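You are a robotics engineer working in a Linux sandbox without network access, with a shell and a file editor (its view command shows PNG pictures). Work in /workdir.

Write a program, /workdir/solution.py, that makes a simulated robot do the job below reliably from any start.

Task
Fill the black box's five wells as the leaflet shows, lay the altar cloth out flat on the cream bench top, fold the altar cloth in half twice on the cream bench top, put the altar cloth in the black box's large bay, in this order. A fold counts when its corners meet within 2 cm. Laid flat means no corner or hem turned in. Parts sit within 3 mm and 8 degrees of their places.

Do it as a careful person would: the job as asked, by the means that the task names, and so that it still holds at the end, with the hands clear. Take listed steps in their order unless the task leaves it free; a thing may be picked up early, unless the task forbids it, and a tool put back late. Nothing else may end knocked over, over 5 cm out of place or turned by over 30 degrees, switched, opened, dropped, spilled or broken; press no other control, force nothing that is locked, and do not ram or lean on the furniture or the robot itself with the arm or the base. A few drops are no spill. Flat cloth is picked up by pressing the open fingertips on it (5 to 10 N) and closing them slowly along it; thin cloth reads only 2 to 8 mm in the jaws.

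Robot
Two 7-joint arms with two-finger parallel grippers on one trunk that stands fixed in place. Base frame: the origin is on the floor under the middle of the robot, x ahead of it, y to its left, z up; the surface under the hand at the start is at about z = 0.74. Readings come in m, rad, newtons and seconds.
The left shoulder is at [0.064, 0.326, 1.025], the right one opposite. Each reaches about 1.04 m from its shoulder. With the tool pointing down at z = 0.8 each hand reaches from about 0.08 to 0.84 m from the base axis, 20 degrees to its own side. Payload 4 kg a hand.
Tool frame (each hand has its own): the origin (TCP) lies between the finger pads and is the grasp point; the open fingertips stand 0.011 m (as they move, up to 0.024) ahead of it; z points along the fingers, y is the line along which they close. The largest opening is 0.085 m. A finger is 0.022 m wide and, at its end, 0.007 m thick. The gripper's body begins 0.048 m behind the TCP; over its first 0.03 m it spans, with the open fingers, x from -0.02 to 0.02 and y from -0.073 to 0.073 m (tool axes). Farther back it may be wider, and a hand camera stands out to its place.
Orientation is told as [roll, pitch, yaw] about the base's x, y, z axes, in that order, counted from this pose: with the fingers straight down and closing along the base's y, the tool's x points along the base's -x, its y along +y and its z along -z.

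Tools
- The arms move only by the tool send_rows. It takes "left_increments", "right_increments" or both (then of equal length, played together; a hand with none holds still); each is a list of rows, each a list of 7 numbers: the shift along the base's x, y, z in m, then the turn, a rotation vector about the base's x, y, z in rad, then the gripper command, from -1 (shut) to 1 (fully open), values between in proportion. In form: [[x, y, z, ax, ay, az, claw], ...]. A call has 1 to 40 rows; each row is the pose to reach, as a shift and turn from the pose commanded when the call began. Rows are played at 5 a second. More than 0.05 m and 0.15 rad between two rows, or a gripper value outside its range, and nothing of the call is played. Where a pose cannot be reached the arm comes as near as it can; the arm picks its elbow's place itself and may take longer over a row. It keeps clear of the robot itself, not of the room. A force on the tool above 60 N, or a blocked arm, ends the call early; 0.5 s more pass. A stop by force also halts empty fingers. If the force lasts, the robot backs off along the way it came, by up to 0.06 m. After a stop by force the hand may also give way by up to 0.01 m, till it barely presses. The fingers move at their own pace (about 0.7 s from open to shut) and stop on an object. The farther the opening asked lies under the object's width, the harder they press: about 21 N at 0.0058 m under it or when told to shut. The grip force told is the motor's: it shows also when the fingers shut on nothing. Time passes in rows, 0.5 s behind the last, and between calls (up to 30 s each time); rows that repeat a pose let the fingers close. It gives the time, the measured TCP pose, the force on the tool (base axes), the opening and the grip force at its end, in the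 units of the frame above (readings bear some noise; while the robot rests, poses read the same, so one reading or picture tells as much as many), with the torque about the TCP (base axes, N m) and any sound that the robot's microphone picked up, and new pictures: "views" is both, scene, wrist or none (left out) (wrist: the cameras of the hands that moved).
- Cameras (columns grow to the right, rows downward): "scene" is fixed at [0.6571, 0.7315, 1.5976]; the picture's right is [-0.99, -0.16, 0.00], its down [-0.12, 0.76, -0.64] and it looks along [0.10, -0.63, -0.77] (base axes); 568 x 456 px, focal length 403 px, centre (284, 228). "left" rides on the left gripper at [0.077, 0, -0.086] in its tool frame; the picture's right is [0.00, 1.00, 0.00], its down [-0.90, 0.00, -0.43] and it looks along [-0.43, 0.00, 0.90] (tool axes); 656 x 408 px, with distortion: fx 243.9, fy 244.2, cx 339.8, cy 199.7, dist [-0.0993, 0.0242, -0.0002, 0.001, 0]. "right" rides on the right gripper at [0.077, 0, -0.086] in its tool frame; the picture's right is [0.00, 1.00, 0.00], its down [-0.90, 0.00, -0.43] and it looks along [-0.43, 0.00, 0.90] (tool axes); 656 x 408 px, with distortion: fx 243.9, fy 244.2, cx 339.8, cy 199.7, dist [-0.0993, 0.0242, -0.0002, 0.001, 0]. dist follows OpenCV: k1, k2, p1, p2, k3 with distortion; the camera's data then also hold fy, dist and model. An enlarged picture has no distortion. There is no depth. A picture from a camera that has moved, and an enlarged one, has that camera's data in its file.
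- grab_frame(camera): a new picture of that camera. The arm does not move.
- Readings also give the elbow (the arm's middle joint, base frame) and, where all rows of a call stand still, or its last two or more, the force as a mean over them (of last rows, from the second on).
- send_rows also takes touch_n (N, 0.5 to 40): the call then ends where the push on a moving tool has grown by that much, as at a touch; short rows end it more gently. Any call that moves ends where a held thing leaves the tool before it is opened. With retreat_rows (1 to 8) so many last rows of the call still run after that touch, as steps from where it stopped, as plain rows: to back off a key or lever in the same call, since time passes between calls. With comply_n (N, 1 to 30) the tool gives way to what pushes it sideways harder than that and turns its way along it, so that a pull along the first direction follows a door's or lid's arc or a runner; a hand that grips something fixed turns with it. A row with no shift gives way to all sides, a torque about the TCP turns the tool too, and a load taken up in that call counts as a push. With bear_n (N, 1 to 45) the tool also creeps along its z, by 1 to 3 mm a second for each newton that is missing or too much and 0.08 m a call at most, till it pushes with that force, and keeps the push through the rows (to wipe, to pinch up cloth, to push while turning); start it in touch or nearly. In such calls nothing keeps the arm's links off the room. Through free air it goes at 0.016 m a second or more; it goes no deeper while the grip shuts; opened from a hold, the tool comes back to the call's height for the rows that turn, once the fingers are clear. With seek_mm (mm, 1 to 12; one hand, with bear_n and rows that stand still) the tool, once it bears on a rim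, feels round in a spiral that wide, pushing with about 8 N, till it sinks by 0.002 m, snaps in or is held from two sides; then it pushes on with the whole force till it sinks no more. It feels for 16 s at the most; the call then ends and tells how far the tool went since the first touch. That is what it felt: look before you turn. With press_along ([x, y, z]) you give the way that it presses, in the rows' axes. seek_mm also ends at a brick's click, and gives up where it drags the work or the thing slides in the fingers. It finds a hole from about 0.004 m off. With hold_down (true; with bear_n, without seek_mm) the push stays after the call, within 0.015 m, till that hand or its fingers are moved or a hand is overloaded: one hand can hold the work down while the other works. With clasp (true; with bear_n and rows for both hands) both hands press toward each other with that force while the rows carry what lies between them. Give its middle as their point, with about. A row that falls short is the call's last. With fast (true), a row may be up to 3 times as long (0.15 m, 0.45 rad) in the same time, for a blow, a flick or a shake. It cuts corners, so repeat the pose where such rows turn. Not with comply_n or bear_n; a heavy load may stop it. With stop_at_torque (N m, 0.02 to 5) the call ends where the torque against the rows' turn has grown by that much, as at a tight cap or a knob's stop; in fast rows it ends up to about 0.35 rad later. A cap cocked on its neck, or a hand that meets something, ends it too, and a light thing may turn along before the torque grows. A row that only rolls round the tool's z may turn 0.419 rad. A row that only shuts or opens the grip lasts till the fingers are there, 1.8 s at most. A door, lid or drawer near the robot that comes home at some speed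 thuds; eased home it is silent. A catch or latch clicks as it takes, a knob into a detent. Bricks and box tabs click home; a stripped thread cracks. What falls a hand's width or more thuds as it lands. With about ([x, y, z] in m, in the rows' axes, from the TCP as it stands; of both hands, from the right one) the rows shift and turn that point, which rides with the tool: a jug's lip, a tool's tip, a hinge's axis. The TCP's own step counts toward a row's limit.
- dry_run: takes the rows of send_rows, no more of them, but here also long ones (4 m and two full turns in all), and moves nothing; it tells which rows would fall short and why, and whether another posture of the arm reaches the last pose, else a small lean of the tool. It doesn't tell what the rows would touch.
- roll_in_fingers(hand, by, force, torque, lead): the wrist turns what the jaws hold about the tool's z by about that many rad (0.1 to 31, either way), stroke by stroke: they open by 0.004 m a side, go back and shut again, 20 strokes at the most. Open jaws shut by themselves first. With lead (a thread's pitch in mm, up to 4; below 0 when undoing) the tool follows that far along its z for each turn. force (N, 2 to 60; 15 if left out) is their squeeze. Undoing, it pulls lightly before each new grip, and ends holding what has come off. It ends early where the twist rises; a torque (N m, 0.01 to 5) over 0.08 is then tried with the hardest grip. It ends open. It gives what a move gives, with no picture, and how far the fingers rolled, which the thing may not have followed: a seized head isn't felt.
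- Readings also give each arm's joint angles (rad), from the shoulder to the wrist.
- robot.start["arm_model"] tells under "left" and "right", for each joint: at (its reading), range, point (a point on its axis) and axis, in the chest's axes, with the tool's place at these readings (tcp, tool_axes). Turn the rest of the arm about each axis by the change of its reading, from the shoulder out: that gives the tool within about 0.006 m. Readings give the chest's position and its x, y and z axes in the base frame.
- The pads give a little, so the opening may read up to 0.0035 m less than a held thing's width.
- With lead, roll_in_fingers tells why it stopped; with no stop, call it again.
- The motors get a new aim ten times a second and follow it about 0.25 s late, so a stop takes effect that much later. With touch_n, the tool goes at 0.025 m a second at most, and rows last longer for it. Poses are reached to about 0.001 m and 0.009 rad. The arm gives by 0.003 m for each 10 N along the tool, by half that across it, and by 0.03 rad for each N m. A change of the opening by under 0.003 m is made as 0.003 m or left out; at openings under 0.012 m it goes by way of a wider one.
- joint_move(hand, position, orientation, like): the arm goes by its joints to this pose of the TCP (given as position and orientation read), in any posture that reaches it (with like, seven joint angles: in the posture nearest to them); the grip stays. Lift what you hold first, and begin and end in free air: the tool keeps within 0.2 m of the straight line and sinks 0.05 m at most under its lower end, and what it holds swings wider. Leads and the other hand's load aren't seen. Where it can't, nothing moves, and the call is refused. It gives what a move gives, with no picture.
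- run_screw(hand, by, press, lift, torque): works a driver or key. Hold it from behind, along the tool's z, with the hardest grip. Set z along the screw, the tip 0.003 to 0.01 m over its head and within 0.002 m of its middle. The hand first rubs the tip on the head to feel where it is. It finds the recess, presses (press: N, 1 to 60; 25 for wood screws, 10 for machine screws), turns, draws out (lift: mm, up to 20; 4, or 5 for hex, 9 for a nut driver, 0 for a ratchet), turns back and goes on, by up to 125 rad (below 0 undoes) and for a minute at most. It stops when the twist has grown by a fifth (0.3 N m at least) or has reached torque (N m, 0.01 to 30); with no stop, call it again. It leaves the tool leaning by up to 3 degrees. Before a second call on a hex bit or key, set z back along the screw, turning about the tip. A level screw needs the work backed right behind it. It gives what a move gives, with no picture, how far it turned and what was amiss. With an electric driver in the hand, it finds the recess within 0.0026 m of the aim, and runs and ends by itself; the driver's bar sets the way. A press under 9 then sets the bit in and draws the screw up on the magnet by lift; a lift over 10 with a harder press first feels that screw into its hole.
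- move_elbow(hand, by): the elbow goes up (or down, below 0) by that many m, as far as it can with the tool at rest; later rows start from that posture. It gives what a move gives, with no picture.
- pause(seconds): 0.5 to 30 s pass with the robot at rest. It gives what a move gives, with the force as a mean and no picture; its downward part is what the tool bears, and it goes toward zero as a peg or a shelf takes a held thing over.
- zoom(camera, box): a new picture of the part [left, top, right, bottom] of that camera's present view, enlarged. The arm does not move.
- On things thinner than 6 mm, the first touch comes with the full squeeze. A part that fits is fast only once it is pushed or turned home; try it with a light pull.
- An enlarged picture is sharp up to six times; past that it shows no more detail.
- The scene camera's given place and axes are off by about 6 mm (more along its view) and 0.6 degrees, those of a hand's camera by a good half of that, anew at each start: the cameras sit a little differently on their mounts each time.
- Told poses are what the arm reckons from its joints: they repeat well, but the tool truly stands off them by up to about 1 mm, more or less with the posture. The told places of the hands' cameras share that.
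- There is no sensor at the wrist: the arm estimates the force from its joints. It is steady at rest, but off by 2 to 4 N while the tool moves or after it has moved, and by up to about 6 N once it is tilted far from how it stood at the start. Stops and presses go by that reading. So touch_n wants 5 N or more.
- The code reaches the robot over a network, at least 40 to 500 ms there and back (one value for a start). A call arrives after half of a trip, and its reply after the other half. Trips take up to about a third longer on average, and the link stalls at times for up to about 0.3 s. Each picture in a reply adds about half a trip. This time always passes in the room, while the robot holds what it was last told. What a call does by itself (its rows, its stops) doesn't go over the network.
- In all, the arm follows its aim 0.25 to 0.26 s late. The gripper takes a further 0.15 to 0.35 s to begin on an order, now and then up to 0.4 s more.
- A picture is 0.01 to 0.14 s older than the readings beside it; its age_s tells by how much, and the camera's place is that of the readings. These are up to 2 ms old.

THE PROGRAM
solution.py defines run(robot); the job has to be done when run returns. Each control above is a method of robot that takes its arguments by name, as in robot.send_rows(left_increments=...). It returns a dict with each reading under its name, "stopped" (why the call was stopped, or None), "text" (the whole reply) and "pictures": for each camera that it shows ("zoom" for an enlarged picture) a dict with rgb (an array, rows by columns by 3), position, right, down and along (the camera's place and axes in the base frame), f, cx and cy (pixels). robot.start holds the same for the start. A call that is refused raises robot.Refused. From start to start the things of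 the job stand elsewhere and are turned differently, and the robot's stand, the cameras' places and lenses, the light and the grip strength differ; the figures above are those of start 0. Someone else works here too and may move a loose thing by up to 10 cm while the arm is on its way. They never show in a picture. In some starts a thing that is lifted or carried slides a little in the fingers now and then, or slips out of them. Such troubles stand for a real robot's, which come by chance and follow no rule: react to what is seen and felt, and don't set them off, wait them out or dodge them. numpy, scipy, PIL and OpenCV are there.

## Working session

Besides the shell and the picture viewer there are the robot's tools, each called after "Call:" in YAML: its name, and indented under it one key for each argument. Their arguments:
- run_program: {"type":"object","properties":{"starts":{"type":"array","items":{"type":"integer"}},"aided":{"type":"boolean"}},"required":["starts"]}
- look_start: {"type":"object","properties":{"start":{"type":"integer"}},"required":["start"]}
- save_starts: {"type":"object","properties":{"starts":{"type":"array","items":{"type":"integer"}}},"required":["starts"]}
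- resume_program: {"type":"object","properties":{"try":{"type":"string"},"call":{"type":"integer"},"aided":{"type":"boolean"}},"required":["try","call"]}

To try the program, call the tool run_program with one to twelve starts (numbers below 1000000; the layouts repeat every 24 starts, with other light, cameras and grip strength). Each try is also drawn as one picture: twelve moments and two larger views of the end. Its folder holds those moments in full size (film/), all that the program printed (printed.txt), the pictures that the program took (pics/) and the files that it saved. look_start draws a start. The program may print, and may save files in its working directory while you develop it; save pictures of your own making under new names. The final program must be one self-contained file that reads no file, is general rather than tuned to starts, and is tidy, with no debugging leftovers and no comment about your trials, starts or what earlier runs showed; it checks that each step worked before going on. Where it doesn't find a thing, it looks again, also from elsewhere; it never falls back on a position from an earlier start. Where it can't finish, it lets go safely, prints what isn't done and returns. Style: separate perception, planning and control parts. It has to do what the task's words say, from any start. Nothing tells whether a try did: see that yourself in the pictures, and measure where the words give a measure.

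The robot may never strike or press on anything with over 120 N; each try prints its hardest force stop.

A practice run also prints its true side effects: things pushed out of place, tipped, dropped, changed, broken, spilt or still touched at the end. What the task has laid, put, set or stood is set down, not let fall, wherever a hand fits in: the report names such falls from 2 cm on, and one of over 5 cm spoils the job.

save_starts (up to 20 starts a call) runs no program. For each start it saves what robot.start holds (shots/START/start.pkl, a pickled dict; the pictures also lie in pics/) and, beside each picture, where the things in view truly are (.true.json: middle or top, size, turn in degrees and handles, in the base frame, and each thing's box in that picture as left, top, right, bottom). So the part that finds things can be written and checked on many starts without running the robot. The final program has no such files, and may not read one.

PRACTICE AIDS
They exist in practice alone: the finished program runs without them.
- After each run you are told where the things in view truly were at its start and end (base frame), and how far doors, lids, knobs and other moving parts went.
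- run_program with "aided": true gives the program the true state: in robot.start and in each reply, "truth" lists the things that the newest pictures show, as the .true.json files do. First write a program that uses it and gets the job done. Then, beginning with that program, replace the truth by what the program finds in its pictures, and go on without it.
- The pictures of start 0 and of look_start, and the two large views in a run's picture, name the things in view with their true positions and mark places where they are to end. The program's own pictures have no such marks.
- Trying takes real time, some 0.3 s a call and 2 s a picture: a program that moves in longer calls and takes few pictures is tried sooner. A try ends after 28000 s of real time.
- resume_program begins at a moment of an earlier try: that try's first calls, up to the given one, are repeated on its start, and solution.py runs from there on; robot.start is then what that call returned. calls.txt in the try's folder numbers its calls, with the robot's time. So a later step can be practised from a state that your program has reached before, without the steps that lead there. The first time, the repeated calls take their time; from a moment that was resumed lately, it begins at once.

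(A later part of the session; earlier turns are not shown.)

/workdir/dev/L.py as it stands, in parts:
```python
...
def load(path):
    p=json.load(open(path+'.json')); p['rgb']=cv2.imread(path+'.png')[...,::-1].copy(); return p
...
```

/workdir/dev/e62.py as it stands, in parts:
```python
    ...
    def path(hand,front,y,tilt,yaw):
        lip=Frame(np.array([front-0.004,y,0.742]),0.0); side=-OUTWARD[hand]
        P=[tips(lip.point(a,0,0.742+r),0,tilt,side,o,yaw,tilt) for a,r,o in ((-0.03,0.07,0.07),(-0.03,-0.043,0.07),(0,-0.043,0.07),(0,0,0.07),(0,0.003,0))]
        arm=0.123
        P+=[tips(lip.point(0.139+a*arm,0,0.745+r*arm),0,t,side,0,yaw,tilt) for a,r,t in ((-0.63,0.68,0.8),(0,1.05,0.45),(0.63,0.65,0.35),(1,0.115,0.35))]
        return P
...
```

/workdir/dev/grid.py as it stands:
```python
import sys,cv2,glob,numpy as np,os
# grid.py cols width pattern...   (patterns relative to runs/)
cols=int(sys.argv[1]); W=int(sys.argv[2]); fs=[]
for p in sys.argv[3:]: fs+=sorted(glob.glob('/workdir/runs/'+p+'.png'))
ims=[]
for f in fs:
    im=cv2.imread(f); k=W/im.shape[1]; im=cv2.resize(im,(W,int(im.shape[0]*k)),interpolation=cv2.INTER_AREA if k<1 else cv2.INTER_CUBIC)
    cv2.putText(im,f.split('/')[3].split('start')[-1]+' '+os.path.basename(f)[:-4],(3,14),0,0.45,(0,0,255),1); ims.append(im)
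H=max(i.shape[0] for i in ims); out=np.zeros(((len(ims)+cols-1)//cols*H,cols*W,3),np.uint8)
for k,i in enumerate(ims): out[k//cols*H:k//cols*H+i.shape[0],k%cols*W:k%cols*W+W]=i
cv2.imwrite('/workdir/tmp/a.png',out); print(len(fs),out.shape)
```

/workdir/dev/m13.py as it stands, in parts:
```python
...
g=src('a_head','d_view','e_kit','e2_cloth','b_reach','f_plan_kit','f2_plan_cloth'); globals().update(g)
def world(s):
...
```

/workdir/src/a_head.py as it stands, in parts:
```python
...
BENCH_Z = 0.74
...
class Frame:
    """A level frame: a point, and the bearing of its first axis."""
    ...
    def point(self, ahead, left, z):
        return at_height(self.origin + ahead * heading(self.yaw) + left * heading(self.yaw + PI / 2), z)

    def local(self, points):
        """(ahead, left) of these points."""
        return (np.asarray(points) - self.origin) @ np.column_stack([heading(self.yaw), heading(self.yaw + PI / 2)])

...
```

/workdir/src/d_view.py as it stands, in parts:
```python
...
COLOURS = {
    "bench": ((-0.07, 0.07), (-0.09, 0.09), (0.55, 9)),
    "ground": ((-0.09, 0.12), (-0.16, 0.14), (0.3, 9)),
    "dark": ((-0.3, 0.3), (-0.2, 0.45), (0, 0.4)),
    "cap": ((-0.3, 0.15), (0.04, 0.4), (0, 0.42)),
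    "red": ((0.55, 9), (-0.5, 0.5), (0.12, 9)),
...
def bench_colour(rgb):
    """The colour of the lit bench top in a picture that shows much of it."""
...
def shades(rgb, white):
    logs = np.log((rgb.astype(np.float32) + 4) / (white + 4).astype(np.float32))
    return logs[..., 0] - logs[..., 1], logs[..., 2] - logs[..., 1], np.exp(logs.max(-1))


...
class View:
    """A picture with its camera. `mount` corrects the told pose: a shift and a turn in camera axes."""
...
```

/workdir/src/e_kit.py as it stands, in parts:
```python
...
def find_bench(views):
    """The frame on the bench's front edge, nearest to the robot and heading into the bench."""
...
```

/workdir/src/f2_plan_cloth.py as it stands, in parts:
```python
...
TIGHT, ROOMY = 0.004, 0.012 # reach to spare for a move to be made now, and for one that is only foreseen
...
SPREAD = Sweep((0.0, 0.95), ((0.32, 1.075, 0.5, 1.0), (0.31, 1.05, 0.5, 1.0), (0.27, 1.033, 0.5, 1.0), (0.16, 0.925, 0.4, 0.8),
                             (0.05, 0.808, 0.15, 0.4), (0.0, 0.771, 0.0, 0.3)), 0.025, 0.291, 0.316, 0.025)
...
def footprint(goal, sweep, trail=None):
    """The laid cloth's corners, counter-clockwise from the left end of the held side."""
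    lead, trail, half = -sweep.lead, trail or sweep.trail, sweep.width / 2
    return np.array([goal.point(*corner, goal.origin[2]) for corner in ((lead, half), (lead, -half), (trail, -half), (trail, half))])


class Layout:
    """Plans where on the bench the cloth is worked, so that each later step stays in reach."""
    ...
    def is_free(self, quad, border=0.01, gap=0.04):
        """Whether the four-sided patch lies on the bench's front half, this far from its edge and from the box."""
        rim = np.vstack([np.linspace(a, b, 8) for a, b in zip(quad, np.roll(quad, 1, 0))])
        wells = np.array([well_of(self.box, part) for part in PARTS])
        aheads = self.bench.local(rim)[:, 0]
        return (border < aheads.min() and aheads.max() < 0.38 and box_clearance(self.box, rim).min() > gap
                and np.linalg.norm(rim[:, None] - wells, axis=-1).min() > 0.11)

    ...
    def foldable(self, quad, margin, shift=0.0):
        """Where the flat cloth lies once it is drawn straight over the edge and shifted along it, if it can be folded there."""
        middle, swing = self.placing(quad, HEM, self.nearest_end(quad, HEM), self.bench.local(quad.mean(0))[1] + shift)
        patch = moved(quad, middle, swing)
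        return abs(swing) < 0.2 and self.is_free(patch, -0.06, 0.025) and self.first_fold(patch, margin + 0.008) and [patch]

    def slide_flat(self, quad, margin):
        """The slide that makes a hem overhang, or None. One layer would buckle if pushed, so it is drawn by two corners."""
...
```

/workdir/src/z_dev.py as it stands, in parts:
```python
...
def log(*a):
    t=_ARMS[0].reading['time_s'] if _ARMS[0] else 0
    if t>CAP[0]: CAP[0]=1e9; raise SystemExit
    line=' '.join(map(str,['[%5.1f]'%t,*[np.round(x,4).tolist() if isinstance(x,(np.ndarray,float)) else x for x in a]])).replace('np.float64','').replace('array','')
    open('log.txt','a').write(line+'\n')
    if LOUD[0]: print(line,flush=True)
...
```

```bash
cd /workdir; grep -n "def find_bench" -A48 src/e_kit.py; grep -h "edge Frame" runs/113_start*/log.txt runs/107_start{16,40}/log.txt | sed 's/Frame(origin=//g; s/ \+/ /g' | cut -c1-170; grep -n "grab\|zoom" runs/113_start40/calls.txt | sed -n 20,40p
```

```text
6:def find_bench(views):
7-    """The frame on the bench's front edge, nearest to the robot and heading into the bench."""
8-    points, inward = [], []
9-    for view in views:
10-        top = tidied(view.mask("bench"), 3, 2)
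11-        pieces = blobs(top, 4000)
12-        if not pieces:
13-            continue
14-        top = np.zeros(top.shape, np.float32)
15-        top[tuple(np.vstack(pieces).T[::-1])] = 1
16-        smooth = cv2.GaussianBlur(top, (0, 0), 3)
17-        rim = np.argwhere((top > 0) & (cv2.erode(top, disc(1)) == 0))
18-        slope = np.stack([np.gradient(smooth, axis=axis)[tuple(rim.T)] for axis in (1, 0)], -1)
19-        slope /= np.linalg.norm(slope, axis=1, keepdims=True) + 1e-9
20-        rim = rim[:, ::-1].astype(float)
21-        lit = view.sample(view.mask("dark").astype(np.float32), (rim - 7 * slope)[None])[0] < 0.5
22-        rim, slope = rim[lit], slope[lit]
23-        along = view.on_level(rim + 2 * slope[:, ::-1] * [1, -1], BENCH_Z) - view.on_level(rim, BENCH_Z)
24-        points.append(view.on_level(rim - 0.5 * slope, BENCH_Z))
25-        inward.append(np.arctan2(along[:, 1], along[:, 0]) - PI / 2)
26-    if not points:
27-        return None
28-    points, inward = np.vstack(points), np.concatenate(inward)
29-    best = np.zeros(len(points), bool)
30-    for yaw in np.arange(-1.3, 1.3, 0.01):
31-        facing = np.abs(wrap(inward - yaw)) < 0.3
32-        depth = points @ heading(yaw)
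33-        counts, bins = np.histogram(depth[facing], np.arange(0.25, 0.9, 0.004))
34-        fits = facing & (np.abs(depth - bins[np.argmax(counts[1:] + counts[:-1]) + 1]) < 0.005)
35-        if fits.sum() > best.sum():
36-            best, rough = fits, yaw
37-    if best.sum() < 150:
38-        return None
39-    local = Frame(np.zeros(3), rough).local(points[best])
40-    slope, depth = np.polyfit(local[:, 1], local[:, 0], 1)
41-    return Frame(depth * heading(rough - slope), rough - slope)
42-
43-
44-# The box in the frame of the emblem on the bay's floor; the first axis heads for the wells.
45-BOX_TOP, WELL_FLOOR, EMBLEM_Z = 0.774, 0.752, 0.745
46-BOX_HALF, BOX_END, BAY_HALF, WELL_ROW = 0.107, 0.159, 0.102, 0.131
47-STAR_RING, STAR_PHASE = 0.0505, -0.008
48-
49-
50-def stars_of(box):
51-    angles = STAR_PHASE + np.arange(7) * 2 * PI / 7
52-    return np.array([box.point(STAR_RING * np.cos(a), STAR_RING * np.sin(a), EMBLEM_Z) for a in angles])
53-
54-
[158.9] edge ([5.40984998e-01, 1.68967881e-04, 0.00000000e+00]), yaw=(0.0003123337539122261)) ([ 0.53867326, -0.00109894, 0. ]), yaw=(-0.002040080135752201))
[208.9] edge ([0.48563871, 0.0015824 , 0. ]), yaw=(0.003258379979734313)) ([ 0.48810579, -0.00126126, 0. ]), yaw=(-0.0025839804048174196))
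[129.6] edge ([0.49193938, 0.00111617, 0. ]), yaw=(0.002268914945330024)) ([ 0.48896948, -0.00119071, 0. ]), yaw=(-0.002435138510048084))
[133.9] edge ([ 0.48703484, -0.00158064, 0. ]), yaw=(-0.0032454142346825024)) ([ 0.48869071, -0.00085591, 0. ]), yaw=(-0.0017514295977844093))
[188.6] edge ([0.53767978, 0.00558622, 0. ]), yaw=(0.010389119283491706)) ([ 5.39589501e-01, -7.71443325e-05, 0.00000000e+00]), yaw=(-0.00014296855625901128))
[153.2] edge ([ 0.38036485, -0.37552736, 0. ]), yaw=(-0.7789985401563794)) ([ 0.38198109, -0.38051924, 0. ]), yaw=(-0.7834809778376579))
[194.3] edge ([0.53765121, 0.00360943, 0. ]), yaw=(0.00671322164323712)) ([ 0.54091643, -0.00067643, 0. ]), yaw=(-0.0012505330064606262))
[130.8] edge ([ 5.38147500e-01, -9.85142672e-05, 0.00000000e+00]), yaw=(-0.00018306182971479485)) ([0.53885039, 0.0007438 , 0. ]), yaw=(0.001380354080676414))
[192.0] edge ([0.53922716, 0.0037146 , 0. ]), yaw=(0.00688864517611803)) ([0.53945287, 0.00058433, 0. ]), yaw=(0.0010831924146886916))
[138.8] edge ([0.53998231, 0.00346434, 0. ]), yaw=(0.006415572500740003)) ([0.5397938, 0.0028756, 0. ]), yaw=(0.0053271598127173185))
[129.7] edge ([ 0.37886453, -0.37660082, 0. ]), yaw=(-0.7824017203218989)) ([ 0.37378835, -0.38806935, 0. ]), yaw=(-0.8041409484279932))
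[139.1] edge ([ 0.49302022, -0.00174825, 0. ]), yaw=(-0.0035459893185558963)) ([ 0.49090988, -0.00123736, 0. ]), yaw=(-0.0025205367430987686))
[212.6] edge ([ 0.38036485, -0.37552736, 0. ]), yaw=(-0.7789985401563794)) ([ 0.38166722, -0.38126414, 0. ]), yaw=(-0.7848698370324897))
[137.0] edge ([ 0.37886453, -0.37660082, 0. ]), yaw=(-0.7824017203218989)) ([ 0.37968698, -0.38191214, 0. ]), yaw=(-0.7883198449730332))
72:72 129.9 s grab_frame
74:74 136.1 s grab_frame
75:75 136.3 s zoom
82:82 149.5 s grab_frame
83:83 149.8 s zoom
95:95 191.4 s grab_frame
96:96 191.7 s zoom
108:108 230.2 s grab_frame
109:109 230.4 s zoom
121:121 270.2 s grab_frame
122:122 270.5 s zoom
132:132 306.6 s grab_frame
133:133 306.9 s zoom
144:144 339.5 s grab_frame
145:145 339.7 s zoom
155:155 366.1 s grab_frame
156:156 366.4 s zoom
166:166 398.2 s grab_frame
167:167 398.5 s zoom
177:177 425.9 s grab_frame
178:178 426.1 s zoom
```

```bash
cd /workdir; cat src/d_view.py src/g_eyes.py; sed -n 283,336p src/f2_plan_cloth.py
```

```text
# ======================================================================================
# Perception: pictures and cameras
# ======================================================================================

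# Colours as bounds on (log red/green, log blue/green, brightness), all relative to the bench top.
COLOURS = {
    "bench": ((-0.07, 0.07), (-0.09, 0.09), (0.55, 9)),
    "ground": ((-0.09, 0.12), (-0.16, 0.14), (0.3, 9)),
    "dark": ((-0.3, 0.3), (-0.2, 0.45), (0, 0.4)),
    "cap": ((-0.3, 0.15), (0.04, 0.4), (0, 0.42)),
    "red": ((0.55, 9), (-0.5, 0.5), (0.12, 9)),
    "yellow": ((-0.2, 0.26), (-9, -0.62), (0.18, 9)),
    "green": ((-9, -0.14), (-0.6, 0.1), (0.12, 9)),
    "cork": ((0.16, 0.5), (-1.2, -0.34), (0.18, 9)),
    "pink": ((0.09, 0.5), (-0.04, 0.3), (0.25, 9)),
    "blue": ((-9, -0.03), (0.42, 9), (0.15, 9)),
    "print": ((0.1, 0.9), (-9, 9), (0.12, 9)),
    "purple": ((0.12, 0.9), (0.4, 9), (0.12, 9)),
}


def bench_colour(rgb):
    """The colour of the lit bench top in a picture that shows much of it."""
    rgb = np.asarray(rgb)[::4, ::4].reshape(-1, 3).astype(float)
    red, green, blue = rgb.T
    pale = rgb[(blue > 0.6 * red) & (blue < 0.99 * red) & (green > 0.8 * red) & (green > 90)]
    if len(pale) < 200:
        return np.array([215.0, 205.0, 180.0])
    return np.median(pale[pale[:, 1] >= np.percentile(pale[:, 1], 55)], axis=0)


def shades(rgb, white):
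    logs = np.log((rgb.astype(np.float32) + 4) / (white + 4).astype(np.float32))
    return logs[..., 0] - logs[..., 1], logs[..., 2] - logs[..., 1], np.exp(logs.max(-1))


def coloured(shade, *names):
    return np.any([np.all([(low < part) & (part < high) for part, (low, high) in zip(shade, COLOURS[name])], 0)
                   for name in names], 0)


def disc(radius):
    return cv2.getStructuringElement(cv2.MORPH_ELLIPSE, (2 * int(radius) + 1,) * 2)


def tidied(mask, specks, holes):
    """The mask without specks and holes up to these radii."""
    mask = cv2.morphologyEx(mask.astype(np.uint8), cv2.MORPH_OPEN, disc(specks))
    return cv2.morphologyEx(mask, cv2.MORPH_CLOSE, disc(holes)) > 0


def blobs(mask, least=1):
    """The mask's connected pieces as arrays of (column, row), the largest first."""
    count, labels, stats, _ = cv2.connectedComponentsWithStats(mask.astype(np.uint8))
    pieces = []
    for label in sorted(range(1, count), key=lambda k: -stats[k, 4]):
        left, top, width, height, area = stats[label]
        if area >= least:
            pieces.append(np.argwhere(labels[top:top + height, left:left + width] == label)[:, ::-1] + [left, top])
    return pieces


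class View:
    """A picture with its camera. `mount` corrects the told pose: a shift and a turn in camera axes."""

    def __init__(self, picture, mount=np.zeros(6), white=None):
        self.picture, self.white = picture, white
        self.rgb = np.asarray(picture["rgb"])
        told = Rotation.from_matrix(np.column_stack([picture[k] for k in ("right", "down", "along")])).as_matrix()
        self.origin = np.array(picture["position"], float) + told @ mount[:3]
        self.axes = told @ turn(mount[3:])
        self.focal = np.array([picture["f"], picture.get("fy", picture["f"])], float)
        self.centre = np.array([picture["cx"], picture["cy"]], float) - 0.5
        self.dist = np.array(picture.get("dist", np.zeros(5)), float)
        self.size = np.array(self.rgb.shape[1::-1])

    def project(self, points):
        local = (np.asarray(points, float) - self.origin) @ self.axes
        flat = local[..., :2] / np.maximum(local[..., 2:], 1e-3)
        x, y = flat[..., 0], flat[..., 1]
        k1, k2, p1, p2, k3 = self.dist
        r2 = np.minimum(x * x + y * y, 4.0)
        gain = 1 + r2 * (k1 + r2 * (k2 + r2 * k3))
        bent = np.stack([x * gain + 2 * p1 * x * y + p2 * (r2 + 2 * x * x),
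                         y * gain + 2 * p2 * x * y + p1 * (r2 + 2 * y * y)], -1)
        return bent * self.focal + self.centre

    def rays(self, pixels):
        pixels = np.asarray(pixels, float)
        bent = ((pixels - self.centre) / self.focal).reshape(-1, 1, 2)
        flat = cv2.undistortPointsIter(bent, np.eye(3), self.dist, None, None, (cv2.TERM_CRITERIA_COUNT, 20, 0))
        rays = np.c_[flat[:, 0], np.ones(len(flat))] @ self.axes.T
        return (rays / np.linalg.norm(rays, axis=1, keepdims=True)).reshape(*pixels.shape[:-1], 3)

    def on_level(self, pixels, z):
        """Where the pixels' rays meet the level plane at height z."""
        rays = self.rays(pixels)
        return self.origin + rays * (z - self.origin[2]) / np.minimum(rays[..., 2:], -1e-3)

    def inside(self, pixels, margin=2):
        return np.all((pixels >= margin) & (pixels <= self.size - 1 - margin), axis=-1)

    def sample(self, image, pixels):
        """The image's values at these pixels, which come as a two-dimensional array of them."""
        pixels = pixels.astype(np.float32)
        return cv2.remap(image, pixels[..., 0], pixels[..., 1], cv2.INTER_LINEAR)

    def silhouette(self, points):
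        """The mask of what the hull of these points covers."""
        mask = np.zeros(self.rgb.shape[:2], np.uint8)
        return cv2.fillConvexPoly(mask, cv2.convexHull(self.project(points).round().astype(np.int32)), 1) > 0

    def pixel_size(self, point):
        return float((point - self.origin) @ self.axes[:, 2]) / self.focal[0]

    def shade(self):
        return shades(cv2.GaussianBlur(self.rgb.astype(np.float32), (0, 0), 0.8), self.white)

    def mask(self, *names):
        return coloured(self.shade, *names)

class Eyes:
    """Takes pictures with the hands' cameras and keeps what is known about these."""

    def __init__(self, robot, arms):
        self.robot, self.arms = robot, arms
        self.mount = {hand: np.zeros(6) for hand in HANDS}
        self.lens = {hand: robot.start["pictures"][hand] for hand in HANDS}
        self.white = {hand: bench_colour(self.lens[hand]["rgb"]) for hand in HANDS}
        self.seat = {}
        for hand in HANDS:
            view, axes = View(self.lens[hand]), arms.axes(hand)
            self.seat[hand] = axes.T @ (view.origin - arms.place(hand)), axes.T @ view.axes

    def view(self, hand, picture):
        return View(picture, self.mount[hand], self.white[hand])

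    def expected(self, hand):
        """The camera as it stands now, without a new picture."""
        shift, axes = (self.arms.axes(hand) @ part for part in self.seat[hand])
        return self.view(hand, {**self.lens[hand], "position": self.arms.place(hand) + shift,
                                "right": axes[:, 0], "down": axes[:, 1], "along": axes[:, 2]})

    def look(self, hand, rebalance=False):
        """A new picture. With `rebalance` the bench top in it sets the camera's white."""
        picture = self.robot.grab_frame(camera=hand)["pictures"][hand]
        if rebalance:
            self.white[hand] = bench_colour(picture["rgb"])
        return self.view(hand, picture)

    def close_up(self, hand, points, margin):
        """An enlarged picture that holds these points with a margin in metres round them."""
        camera = self.expected(hand)
        points = np.reshape(points, (-1, 3))
        pixels, margin = camera.project(points), margin / camera.pixel_size(points.mean(0))
        low, high = pixels.min(0) - margin, pixels.max(0) + margin
        half = min(max(np.max((high - low) / camera.size), 1 / 6), 1) * camera.size / 2
        middle = np.clip((low + high) / 2, half, camera.size - half)
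        box = [int(v) for v in (*(middle - half), *(middle + half))]
        return self.view(hand, self.robot.zoom(camera=hand, box=box)["pictures"]["zoom"])
        """Which hand takes which of the two corners, and how: (stretch, {hand: Corner}, {hand: Pinch}) or None."""
        for hands in sorted(itertools.permutations(HANDS), key=lambda hands: (second.point - first.point)[1] * OUTWARD[hands[0]]):
            corners = dict(zip(hands, (first, second)))
            for pair in itertools.product(*(self.corner_pinches(hand, corners[hand])[:4] for hand in hands)):
                pinches = dict(zip(hands, pair))
                hold = stretch.hold(pinches, corners, stretch.span)
                if (self.side_by_side({hand: pinch.pose() for hand, pinch in pinches.items()})
                        and all(turns_freely(hand, pinches[hand], hold.pinches[hand]) for hand in hands)
                        and hold.poses(hold.line, 0.86, 0.0, 0.6, TIGHT) and self.lay(hold, stretch.sweep)):
                    return stretch, corners, pinches
        return None

    def by_edge(self, outline, attempt):
        """The most promising stretch between neighbouring corners. Later attempts draw lots between close ones,
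        so that none repeats for ever."""
        corners = outline.triangle() or [corner for corner in outline.corners()
                                         if corner.merit > 0.4 and outline.share > MOSTLY_OPEN]
        lots = np.random.default_rng(attempt)
        pairs = [(first, second) for first, second in zip(corners, corners[1:] + corners[:1])
                 if 0.24 < span(first.point, second.point) < CLOTH_SIDE + 0.015]
        pairs.sort(key=lambda pair: -pair[0].merit - pair[1].merit - 0.1 * attempt * lots.random()
                   - 0.2 * np.sin(self.bench.yaw - bearing(pair[1].point - pair[0].point)))
        return next(filter(None, (self.stretch(BY_EDGE, *pair) for pair in pairs)), None)

    def by_diagonal(self, outline):
        """The stretch between the ends of a cloth that lies so long that these must be opposite corners.
        The triangle is to point at the robot, for then it opens away from it."""
        ends = sorted(outline.tips(outline.farthest), key=lambda end: self.bench.local(end.point)[1])
        return self.stretch(BY_DIAGONAL, *ends) if span(ends[0].point, ends[1].point) > 0.368 else None

    def choose_one(self, outline, attempt):
        """The hold on a corner, or failing that on any clear place, with the goal and route that lay the cloth out."""
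        lots = np.random.default_rng(attempt)
        corners = sorted(outline.corners(), key=lambda corner: -corner.merit - 0.1 * attempt * lots.random())
        inside = [Corner(outline.middle + share * (point - outline.middle), bearing(outline.middle - point), 0.0)
                  for share in (0.3, 0.7) for point in outline.points[::30]]
        for corner in corners + inside:
            for hand in sorted(HANDS, key=lambda hand: span(corner.point, SHOULDER[hand])):
                for pinch in self.corner_pinches(hand, corner)[:1]:
                    hold = Hold({hand: pinch}, Frame(pinch.point, corner.inward))
                    plan = self.lay(hold, HANG)
                    if plan:
                        return hold, *plan
        return None

    def wipe(self, hand, corner, goal, least_lean=0.0):
        """The poses that slide the corner under the fingertips until it lies like the goal, or None."""
        ends = [end.point + WIPE_INSET * heading(end.inward) for end in (corner, goal)]
        swing, poses = np.clip(wrap(goal.inward - corner.inward), -1.2, 1.2), []
        for share in np.linspace(0, 1, 4):
            at = at_height((1 - share) * ends[0] + share * ends[1], TOUCH_Z)
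            away, facing = bearing(at - SHOULDER[hand]), bearing(ends[0] - SHOULDER[hand]) + (share - 0.5) * swing
            leaning = (tipped(away, lean) @ tool(facing) for lean in WIPE_LEANS if lean >= least_lean and self.is_clear(at))
            poses.append(next(((at, axes) for axes in leaning if reaches(hand, at, axes, TIGHT)), None))
```

```bash
cd /workdir; ls runs/113_start40/pics | sed -n 60,110p | tr '\n' ' '; ls runs/113_start16/pics | sed -n 60,110p | tr '\n' ' '; python3 dev/grid.py 2 800 '113_start40/pics/07[12]_right' '113_start40/pics/073_right'
```

```text
137_right.png 138_zoom.json 138_zoom.png 153_right.json 153_right.png 154_zoom.json 154_zoom.png 166_right.json 166_right.png 167_zoom.json 167_zoom.png 180_right.json 180_right.png 181_zoom.json 181_zoom.png 192_right.json 192_right.png 193_zoom.json 193_zoom.png 204_right.json 204_right.png 205_zoom.json 205_zoom.png 217_right.json 217_right.png 218_zoom.json 218_zoom.png 229_right.json 229_right.png 230_zoom.json 230_zoom.png 129_right.png 130_zoom.json 130_zoom.png 143_right.json 143_right.png 144_zoom.json 144_zoom.png 152_right.json 152_right.png 153_zoom.json 153_zoom.png 164_right.json 164_right.png 165_zoom.json 165_zoom.png 167_right.json 167_right.png 175_right.json 175_right.png 176_zoom.json 176_zoom.png 182_right.json 182_right.png 188_right.json 188_right.png 189_zoom.json 189_zoom.png 190_right.json 190_right.png 1 (497, 1600, 3)
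```

```bash
cd /workdir; ls runs/113_start40/pics | grep png | sed -n 18,34p | tr '\n' ' '; python3 dev/grid.py 2 800 '113_start40/pics/09[0-9]_right' '113_start40/pics/08[0-9]_right' '113_start40/pics/10[0-9]_right'
```

```text
073_right.png 075_zoom.png 081_right.png 086_right.png 088_right.png 092_right.png 095_right.png 096_zoom.png 104_right.png 105_zoom.png 121_right.png 122_zoom.png 137_right.png 138_zoom.png 153_right.png 154_zoom.png 166_right.png 6 (1491, 1600, 3)
```

View /workdir/tmp/a.png

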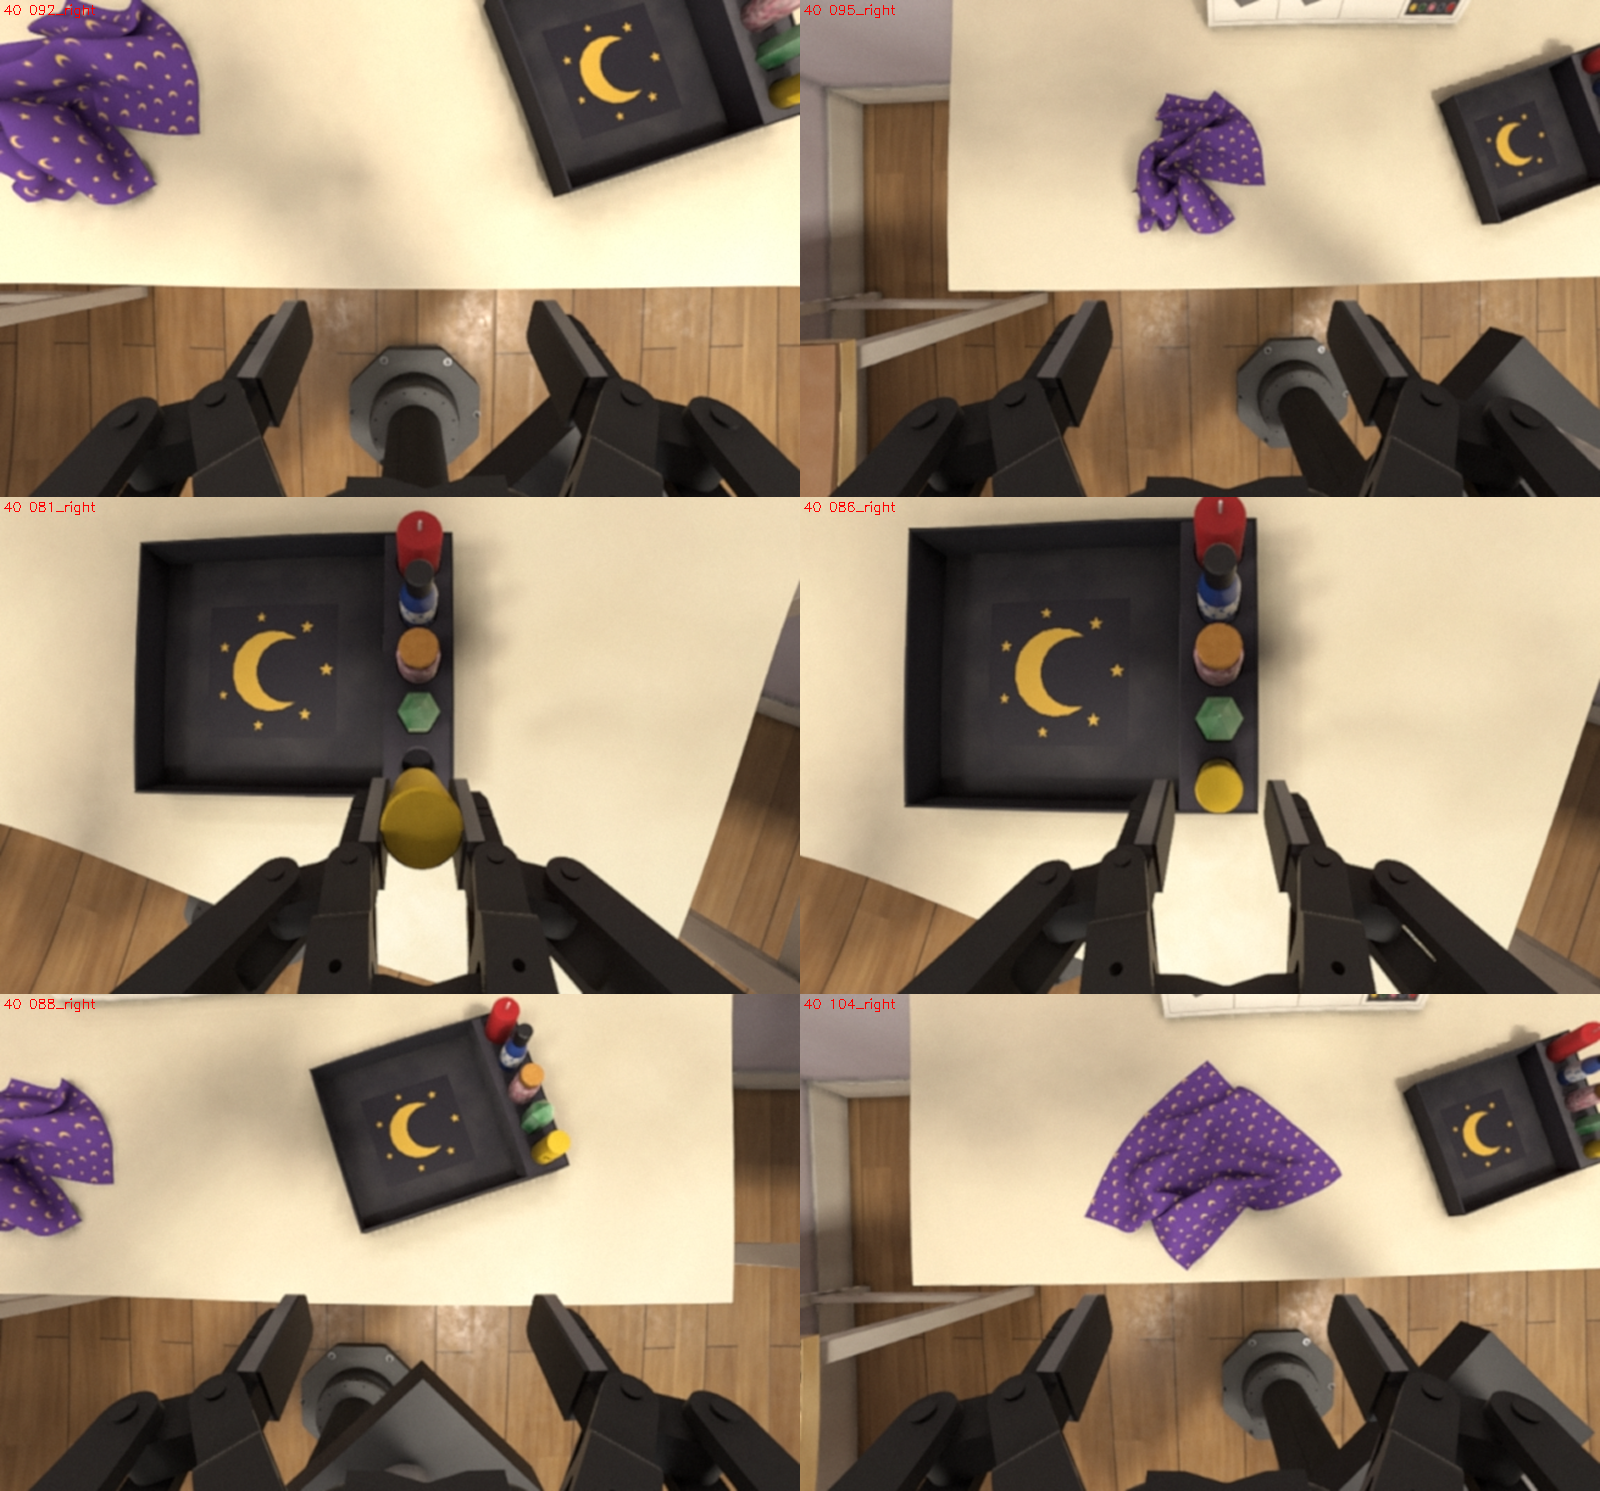

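```bash
cd /workdir; sed -n 1,25p dev/m22.py; cat dev/b.sh; ls dev/*.py | tr '\n' ' '; cat dev/lib*.py 2>/dev/null | head -40
```

```text
from m13 import *
for s in map(int,sys.argv[1:]):
    bench,box,c=world(s); out=[]
    for usual in (True,False):
        L=Layout(bench,box,'right',usual); row=''
        for left in np.arange(-0.12,0.3,0.015):
            sq=footprint(Frame(bench.point(SPREAD.border+SPREAD.lead,left,BENCH_Z),bench.yaw),SPREAD)
            row+='.' if not L.is_free(sq,gap=0.03) else '#' if L.foldable(sq,ROOMY) and L.slide_flat(sq,TIGHT) else '!' if L.foldable(sq,ROOMY) else '+' if L.slide_flat(sq,TIGHT) else '-'
        out.append(row)
    print('%2d'%s,*out)
#!/bin/bash
cd /workdir; cat src/a_head.py src/d_view.py src/e_kit.py $(ls src/e2_*.py 2>/dev/null) src/b_reach.py src/f_plan_kit.py $(ls src/f2_*.py 2>/dev/null) src/c_control.py src/g_eyes.py src/h_wells.py src/i_cloth.py src/j_run.py src/z_dev.py dev/$1.py > solution.py; python3 -c "import ast;ast.parse(open('solution.py').read())"
dev/L.py dev/an.py dev/cap.py dev/e1.py dev/e10.py dev/e11.py dev/e12.py dev/e13.py dev/e14.py dev/e15.py dev/e16.py dev/e17.py dev/e18.py dev/e19.py dev/e2.py dev/e20.py dev/e21.py dev/e22.py dev/e23.py dev/e24.py dev/e25.py dev/e26.py dev/e3.py dev/e30.py dev/e31.py dev/e32.py dev/e4.py dev/e40.py dev/e41.py dev/e42.py dev/e43.py dev/e44.py dev/e45.py dev/e46.py dev/e47.py dev/e48.py dev/e49.py dev/e5.py dev/e50.py dev/e51.py dev/e52.py dev/e53.py dev/e54.py dev/e55.py dev/e56.py dev/e57.py dev/e58.py dev/e59.py dev/e6.py dev/e60.py dev/e61.py dev/e62.py dev/e63.py dev/e64.py dev/e65.py dev/e66.py dev/e67.py dev/e7.py dev/e8.py dev/e9.py dev/f1.py dev/f2.py dev/f3.py dev/full.py dev/grid.py dev/k.py dev/m1.py dev/m10.py dev/m11.py dev/m12.py dev/m13.py dev/m14.py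 dev/m15.py dev/m16.py dev/m17.py dev/m18.py dev/m19.py dev/m2.py dev/m20.py dev/m21.py dev/m22.py dev/m23.py dev/m24.py dev/m25.py dev/m26.py dev/m27.py dev/m28.py dev/m29.py dev/m3.py dev/m30.py dev/m31.py dev/m32.py dev/m33.py dev/m34.py dev/m35.py dev/m36.py dev/m37.py dev/m38.py dev/m4.py dev/m5.py dev/m6.py dev/m7.py dev/m8.py dev/m9.py dev/mont.py dev/sheet.py dev/t.py dev/x0.py dev/x1.py dev/x2.py dev/z.py 
```

```bash
cd /workdir; cat dev/L.py dev/m13.py dev/m38.py; cat src/a_head.py; cat runs/113_start40/pics/092_right.json | head -c 700
```

```text
import json,glob,os,sys,numpy as np,cv2
def src(*names):
    g={}
    code=''.join(open('/workdir/src/'+n+'.py').read() for n in names)
    exec(compile(code,'src','exec'),g); return g
def load(path):
    p=json.load(open(path+'.json')); p['rgb']=cv2.imread(path+'.png')[...,::-1].copy(); return p
def run(prefix): return sorted(glob.glob('/workdir/runs/%s*'%prefix))[-1]
import sys,time; sys.path.insert(0,'dev'); from L import *
g=src('a_head','d_view','e_kit','e2_cloth','b_reach','f_plan_kit','f2_plan_cloth'); globals().update(g)
def world(s):
    T={}
    for f in glob.glob(f'/workdir/shots/{s}/pics/*.true.json'):
        j=json.load(open(f))
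        for t in (j if isinstance(j,list) else j['things']): T[t['name']]=t
    b=T['cream bench top']; yaw=wrap(np.radians(b['yaw']),PI); top=np.array(b.get('top',b.get('centre')))
    bench=Frame(heading(yaw)*(top@heading(yaw)-0.36),yaw)
    bx=T['altar kit box']; by=np.radians(bx['yaw']); box=Frame(at_height(np.array(bx['centre'])-0.026*heading(by),0.745),by)
    return bench,box,np.array(T['altar cloth']['own_corners'])
def fmt(bench,plan):
    hold,goal,route=plan
    return '%s turn %.0f goal %s way %.0f'%({h[0]:(bench.local(p.point).round(2).tolist(),round(np.degrees(wrap(p.facing-bench.yaw))),round(p.lean,2)) for h,p in hold.pinches.items()},np.degrees(wrap(goal.yaw-hold.line.yaw)),bench.local(goal.origin).round(2).tolist(),np.degrees(wrap(goal.yaw-bench.yaw)))
if __name__=='__main__':
  for s in map(int,sys.argv[1:]):
    bench,box,c=world(s); L=Layout(bench,box,'right'); print('== start',s)
    C=[Corner(c[0],bench.yaw-1.0,1),Corner(c[1],bench.yaw+0.6,1),Corner(c[2]+0.15*heading(bench.yaw-1.9),bench.yaw+1.1,1)]
    for i in (0,1):
        t=time.process_time(); r=L.spread(C[i],C[i+1]); print('pair',i,bool(r),'%.1f s'%(time.process_time()-t))
        if not r: continue
        hold=L.squared(r[1],r[0],TAUT_SPAN); goal,route=L.lay_flat(hold); print('  spread',fmt(bench,(hold,goal,route)))
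        p=L.first_fold(footprint(goal,SPREAD),TIGHT); print('  fold1',fmt(bench,p))
        p=L.second_fold(footprint(p[1],FIRST_FOLD),TIGHT); print('  fold2',fmt(bench,p))
        p=L.stow(footprint(p[1],SECOND_FOLD),TIGHT); print('  stow',fmt(bench,p))
from m13 import *
bench,box,c=world(1)
q=np.array([bench.point(a,b,0.745) for a,b in [[0.2879, 0.1388], [-0.029, 0.1459], [-0.0298, -0.0105], [0.2874, -0.0169]]])
for tilt,seat,push,aside,D in eval(open('/workdir/tmp/variants.txt').read()):
    g['TWO_LAYERS']=Lay(aside,0.04,((-0.52,0.6,0.35,0.7),(0.03,0.92,tilt+0.2,tilt+0.4),(0.59,0.575,tilt,tilt+0.1)),((0.0,0.014,tilt,tilt),(push,0.022,tilt,tilt+0.3),(push+0.01,0.064,tilt+0.1,tilt+0.4)))
    g['END_SEAT']=seat; g['DRAWS']=D
    C=Layout(bench,box,'right',True).second_fold(q,TIGHT); print(C and (list(C.grip[0]),C.patch[0].round(3)))
"""Altar kit: fill the five wells, lay the cloth flat, fold it twice and put it in the bay."""
import functools
import itertools
from dataclasses import dataclass

import cv2
import numpy as np
from scipy.optimize import least_squares
from scipy.spatial.transform import Rotation

PI = np.pi
UP = np.array([0.0, 0.0, 1.0])
HANDS = ("left", "right")
BENCH_Z = 0.74
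FULL_OPEN = 0.085


class Failed(Exception):
    """A step cannot be finished."""


# ======================================================================================
# Geometry
# ======================================================================================

def turn(vector):
    return cv2.Rodrigues(np.array(vector, float))[0]


def heading(angle):
    return np.array([np.cos(angle), np.sin(angle), 0.0])


def bearing(vector):
    return float(np.arctan2(vector[1], vector[0]))


def wrap(angle, period=2 * PI):
    return (angle + period / 2) % period - period / 2


def unit(vector):
    return np.asarray(vector, float) / np.linalg.norm(vector)


def at_height(point, z):
    return np.array([point[0], point[1], z])


def span(a, b):
    """Horizontal distance."""
    return float(np.hypot(a[0] - b[0], a[1] - b[1]))


@dataclass
class Frame:
    """A level frame: a point, and the bearing of its first axis."""
    origin: np.ndarray
    yaw: float

    def point(self, ahead, left, z):
        return at_height(self.origin + ahead * heading(self.yaw) + left * heading(self.yaw + PI / 2), z)

    def local(self, points):
        """(ahead, left) of these points."""
        return (np.asarray(points) - self.origin) @ np.column_stack([heading(self.yaw), heading(self.yaw + PI / 2)])

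    def grid(self, aheads, lefts, z):
        return (at_height(self.origin, z) + np.asarray(aheads)[:, None, None] * heading(self.yaw)
                + np.asarray(lefts)[None, :, None] * heading(self.yaw + PI / 2))


TOOL_DOWN = np.diag([-1.0, 1.0, -1.0])


def tool(facing, lean=0.0, side=0.0):
    """Tool axes with the camera on the side `facing`. The fingers swing from straight down
    toward that side by `lean`, and then about the level facing axis toward its left by `side`."""
    return turn(UP * facing) @ turn([side, 0, 0]) @ turn([0, -lean, 0]) @ turn(UP * PI) @ TOOL_DOWN


def swing_and_facing(axes):
    """Split tool axes into the least swing from straight down and the facing before it."""
    normal = np.array([axes[1, 2], -axes[0, 2], 0.0])
    size = np.linalg.norm(normal)
    swing = normal / size * np.arctan2(size, -axes[2, 2]) if size > 1e-9 else np.zeros(3)
    return swing, bearing(turn(-swing) @ axes[:, 0])

{"position": [0.4157, -0.4116, 1.0406], "right": [-0.706, -0.7082, 0.0008], "down": [-0.7082, 0.706, 0.0042], "along": [-0.0035, 0.0024, -1.0], "f": 243.9, "cx": 339.8, "cy": 199.7, "fy": 244.2, "dist": [-0.0993, 0.0242, -0.0002, 0.001, 0], "model": "radial", "age_s": 0.034}
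```

```bash
cd /workdir; cp -r src tmp/src_bak_0200; cat > dev/m39.py <<'E'
from m13 import *
import re
def unclipped(rgb, white):
    rgb=rgb.astype(np.float32)
    least=(rgb/white).min(-1,keepdims=True)*white
    return np.where(rgb>250,np.maximum(rgb,least),rgb)
old=g['shades']
def new(rgb,white):
    rgb=rgb.astype(np.float32).copy()
    for k in (1,0):
        rgb[...,k]=np.where(rgb[...,k]>248,np.maximum(rgb[...,k],rgb[...,k+1]*white[k]/white[k+1]),rgb[...,k])
    return old(rgb,white)
for d in sorted(glob.glob('/workdir/runs/11[3]_start*')+glob.glob('/workdir/runs/107_start*')):
    s=int(d.split('start')[-1]); bench,box,c=world(s%24); L=open(d+'/log.txt').read()
    m=np.array(eval(re.search(r'calib \d+ (\[[^\]]+\])',L).group(1)))
    white=bench_colour(load(d+'/pics/000_right')['rgb']) if os.path.exists(d+'/pics/000_right.png') else None
    for f in sorted(glob.glob(d+'/pics/*_right.json')):
        p=json.load(open(f))
        if abs(p['position'][2]-1.04)<0.003 and p['along'][2]<-0.99 and abs(bench.local(np.array(p['position']))[0]-0.05)<0.015:
            p=load(f[:-5]); out=[]
            for sh in (old,new):
              for w in (white,bench_colour(p['rgb'])):
                g['shades']=sh; b=find_bench([View(p,m,w)]) if w is not None else None
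                out.append('None' if not b else '%+.1f %+.1f'%(1000*bench.local(b.point(0,0.1,0))[0],1000*(b.yaw-bench.yaw)))
            print(d[-12:],f[-14:-5],'clip %.2f'%((p['rgb'].max(-1)>250).mean()),white,out); break
E
cd dev; python3 m39.py
```

```text
s/107_start0 111_right clip 0.00 [191. 177. 151.] ['-0.8 -1.6', '-0.8 -1.5', '-0.8 -1.6', '-0.8 -1.5']
s/107_start1 100_right clip 0.00 [209. 197. 177.] ['-0.8 -4.0', '-0.8 -3.5', '-0.8 -4.0', '-0.8 -3.5']
/107_start14 114_right clip 0.09 [247. 230. 207.] ['+0.1 +1.6', '-0.0 +0.0', '-0.1 -0.0', '-0.0 +0.0']
/107_start16 130_right clip 0.00 [226. 207. 188.] ['-0.5 +0.6', '-0.7 +0.3', '-0.5 +0.6', '-0.7 +0.3']
/107_start25 098_right clip 0.00 [223. 210. 182.] ['-1.4 +1.4', '-1.6 +1.6', '-1.4 +1.4', '-1.6 +1.6']
s/107_start3 131_right clip 0.00 [190. 183. 162.] ['-0.7 +4.6', '-0.5 +4.7', '-0.7 +4.6', '-0.5 +4.7']
s/107_start4 100_right clip 0.00 [229. 219. 194.] ['-0.7 +3.7', '-0.7 +3.6', '-0.7 +3.7', '-0.7 +3.6']
/107_start40 100_right clip 0.18 [251. 232. 202.] ['-1.2 -2.3', '-1.0 -3.2', '-1.4 -3.2', '-1.0 -3.2']
s/107_start5 098_right clip 0.00 [203. 185. 155.] ['-2.1 +1.1', '-2.1 +1.0', '-2.1 +1.1', '-2.1 +1.0']
s/107_start6 124_right clip 0.01 [214. 193. 164.] ['-1.0 -2.8', '-1.1 -2.7', '-1.0 -2.8', '-1.1 -2.7']
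s/107_start7 142_right clip 0.00 [231. 219. 190.] ['-1.5 +2.9', '-1.3 +3.0', '-1.5 +2.9', '-1.3 +3.0']
s/107_start9 093_right clip 0.06 [231. 212. 179.] ['+1.2 -2.0', '+1.0 -2.3', '+1.2 -2.0', '+1.0 -2.3']
s/113_start1 099_right clip 0.00 [209. 197. 177.] ['-1.1 -2.0', '-1.1 -1.9', '-1.1 -2.0', '-1.1 -1.9']
/113_start11 134_right clip 0.00 [228. 215. 190.] ['-1.9 -2.5', '-1.9 -2.3', '-1.9 -2.5', '-1.9 -2.3']
/113_start12 098_right clip 0.00 [211. 199. 182.] ['-0.8 -2.5', '-0.7 -2.4', '-0.8 -2.5', '-0.7 -2.4']
/113_start13 100_right clip 0.00 [194. 180. 148.] ['-1.0 -1.8', '-1.1 -1.6', '-1.0 -1.8', '-1.1 -1.6']
/113_start14 135_right clip 0.04 [247. 230. 207.] ['-0.5 -0.0', '-0.4 -0.2', '-0.5 -0.1', '-0.4 -0.2']
/113_start16 098_right clip 0.00 [226. 207. 188.] ['-0.8 +2.2', '-1.3 +2.1', '-0.8 +2.2', '-1.3 +2.1']
/113_start17 117_right clip 0.00 [219. 206. 180.] ['+1.0 -1.3', '+1.0 -1.3', '+1.0 -1.3', '+1.0 -1.3']
/113_start20 099_right clip 0.01 [212. 193. 158.] ['-1.4 +1.3', '-1.4 +1.2', '-1.4 +1.3', '-1.4 +1.2']
/113_start23 115_right clip 0.00 [224. 212. 186.] ['-0.6 +1.1', '-0.6 +1.1', '-0.6 +1.1', '-0.6 +1.1']
s/113_start3 097_right clip 0.00 [190. 183. 162.] ['-0.8 +5.4', '-0.6 +5.5', '-0.8 +5.4', '-0.6 +5.5']
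/113_start40 092_right clip 0.22 [251. 232. 202.] ['+1.8 -43.0', '-0.1 -2.5', '-1.0 -2.3', '-0.1 -2.6']
s/113_start9 098_right clip 0.00 [231. 212. 179.] ['+1.2 -2.5', '+1.0 -2.7', '+1.2 -2.5', '+1.0 -2.7']
```

```bash
cd /workdir; python3 - <<'E'
p='src/d_view.py'; s=open(p).read()
s=s.replace('''def shades(rgb, white):
    logs = np.log((rgb.astype(np.float32) + 4) / (white + 4).astype(np.float32))
''','''def shades(rgb, white):
    """The three measures of COLOURS. An overexposed green or red counts as no weaker than in the bench top's colour."""
    rgb = rgb.astype(np.float32)
    for k in (1, 0):
        rgb[..., k] = np.maximum(rgb[..., k], (rgb[..., k] > 248) * rgb[..., k + 1] * white[k] / white[k + 1])
    logs = np.log((rgb + 4) / (white + 4).astype(np.float32))
''')
open(p,'w').write(s)
E
grep -n "shades(" src/*.py; cat > dev/m40.py <<'E'
from m13 import *
for s in map(int,sys.argv[1:]):
  bench0,box,c=world(s)
  for dx,dy in ((0,0),(0.003,0),(-0.003,0),(0,0.006),(0,-0.006),(0.003,-0.01),(0.003,0.01)):
    bench=Frame(bench0.point(dx,0,0),bench0.yaw+dy); out=[]
    for slack in (0.0,0.55,0.7):
        L=Layout(bench,box,'right',False,0.04,slack); row=''
        for left in np.arange(0.0,0.36,0.015):
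            sq=footprint(Frame(bench.point(SPREAD.border+SPREAD.lead,left,BENCH_Z),bench.yaw),SPREAD)
            row+='.' if not L.is_free(sq,gap=0.03) else '#' if L.foldable(sq,ROOMY) and L.slide_flat(sq,TIGHT) else '!' if L.foldable(sq,ROOMY) else '+' if L.slide_flat(sq,TIGHT) else '-'
        out.append(row)
    print('%2d %6s %6s'%(s,dx,dy),*out)
E
cd dev; python3 m40.py 16
```

```text
src/d_view.py:33:def shades(rgb, white):
src/d_view.py:123:        return shades(cv2.GaussianBlur(self.rgb.astype(np.float32), (0, 0), 0.8), self.white)
16      0      0 .........--------------- .........#####++++++++-- .........###############
16  0.003      0 ........---------------- ........+++++++++++++--- ........################
16 -0.003      0 .........--------------- .........########+++++++ .........###############
16      0  0.006 ........---------------- ........########+++++++- ........################
16      0 -0.006 .........--------------- .........###+++++++++--- .........###############
16  0.003  -0.01 .........--------------- .........++++++++++----- .........###############
16  0.003   0.01 ........---------------- ........######+++++++++- ........################
```

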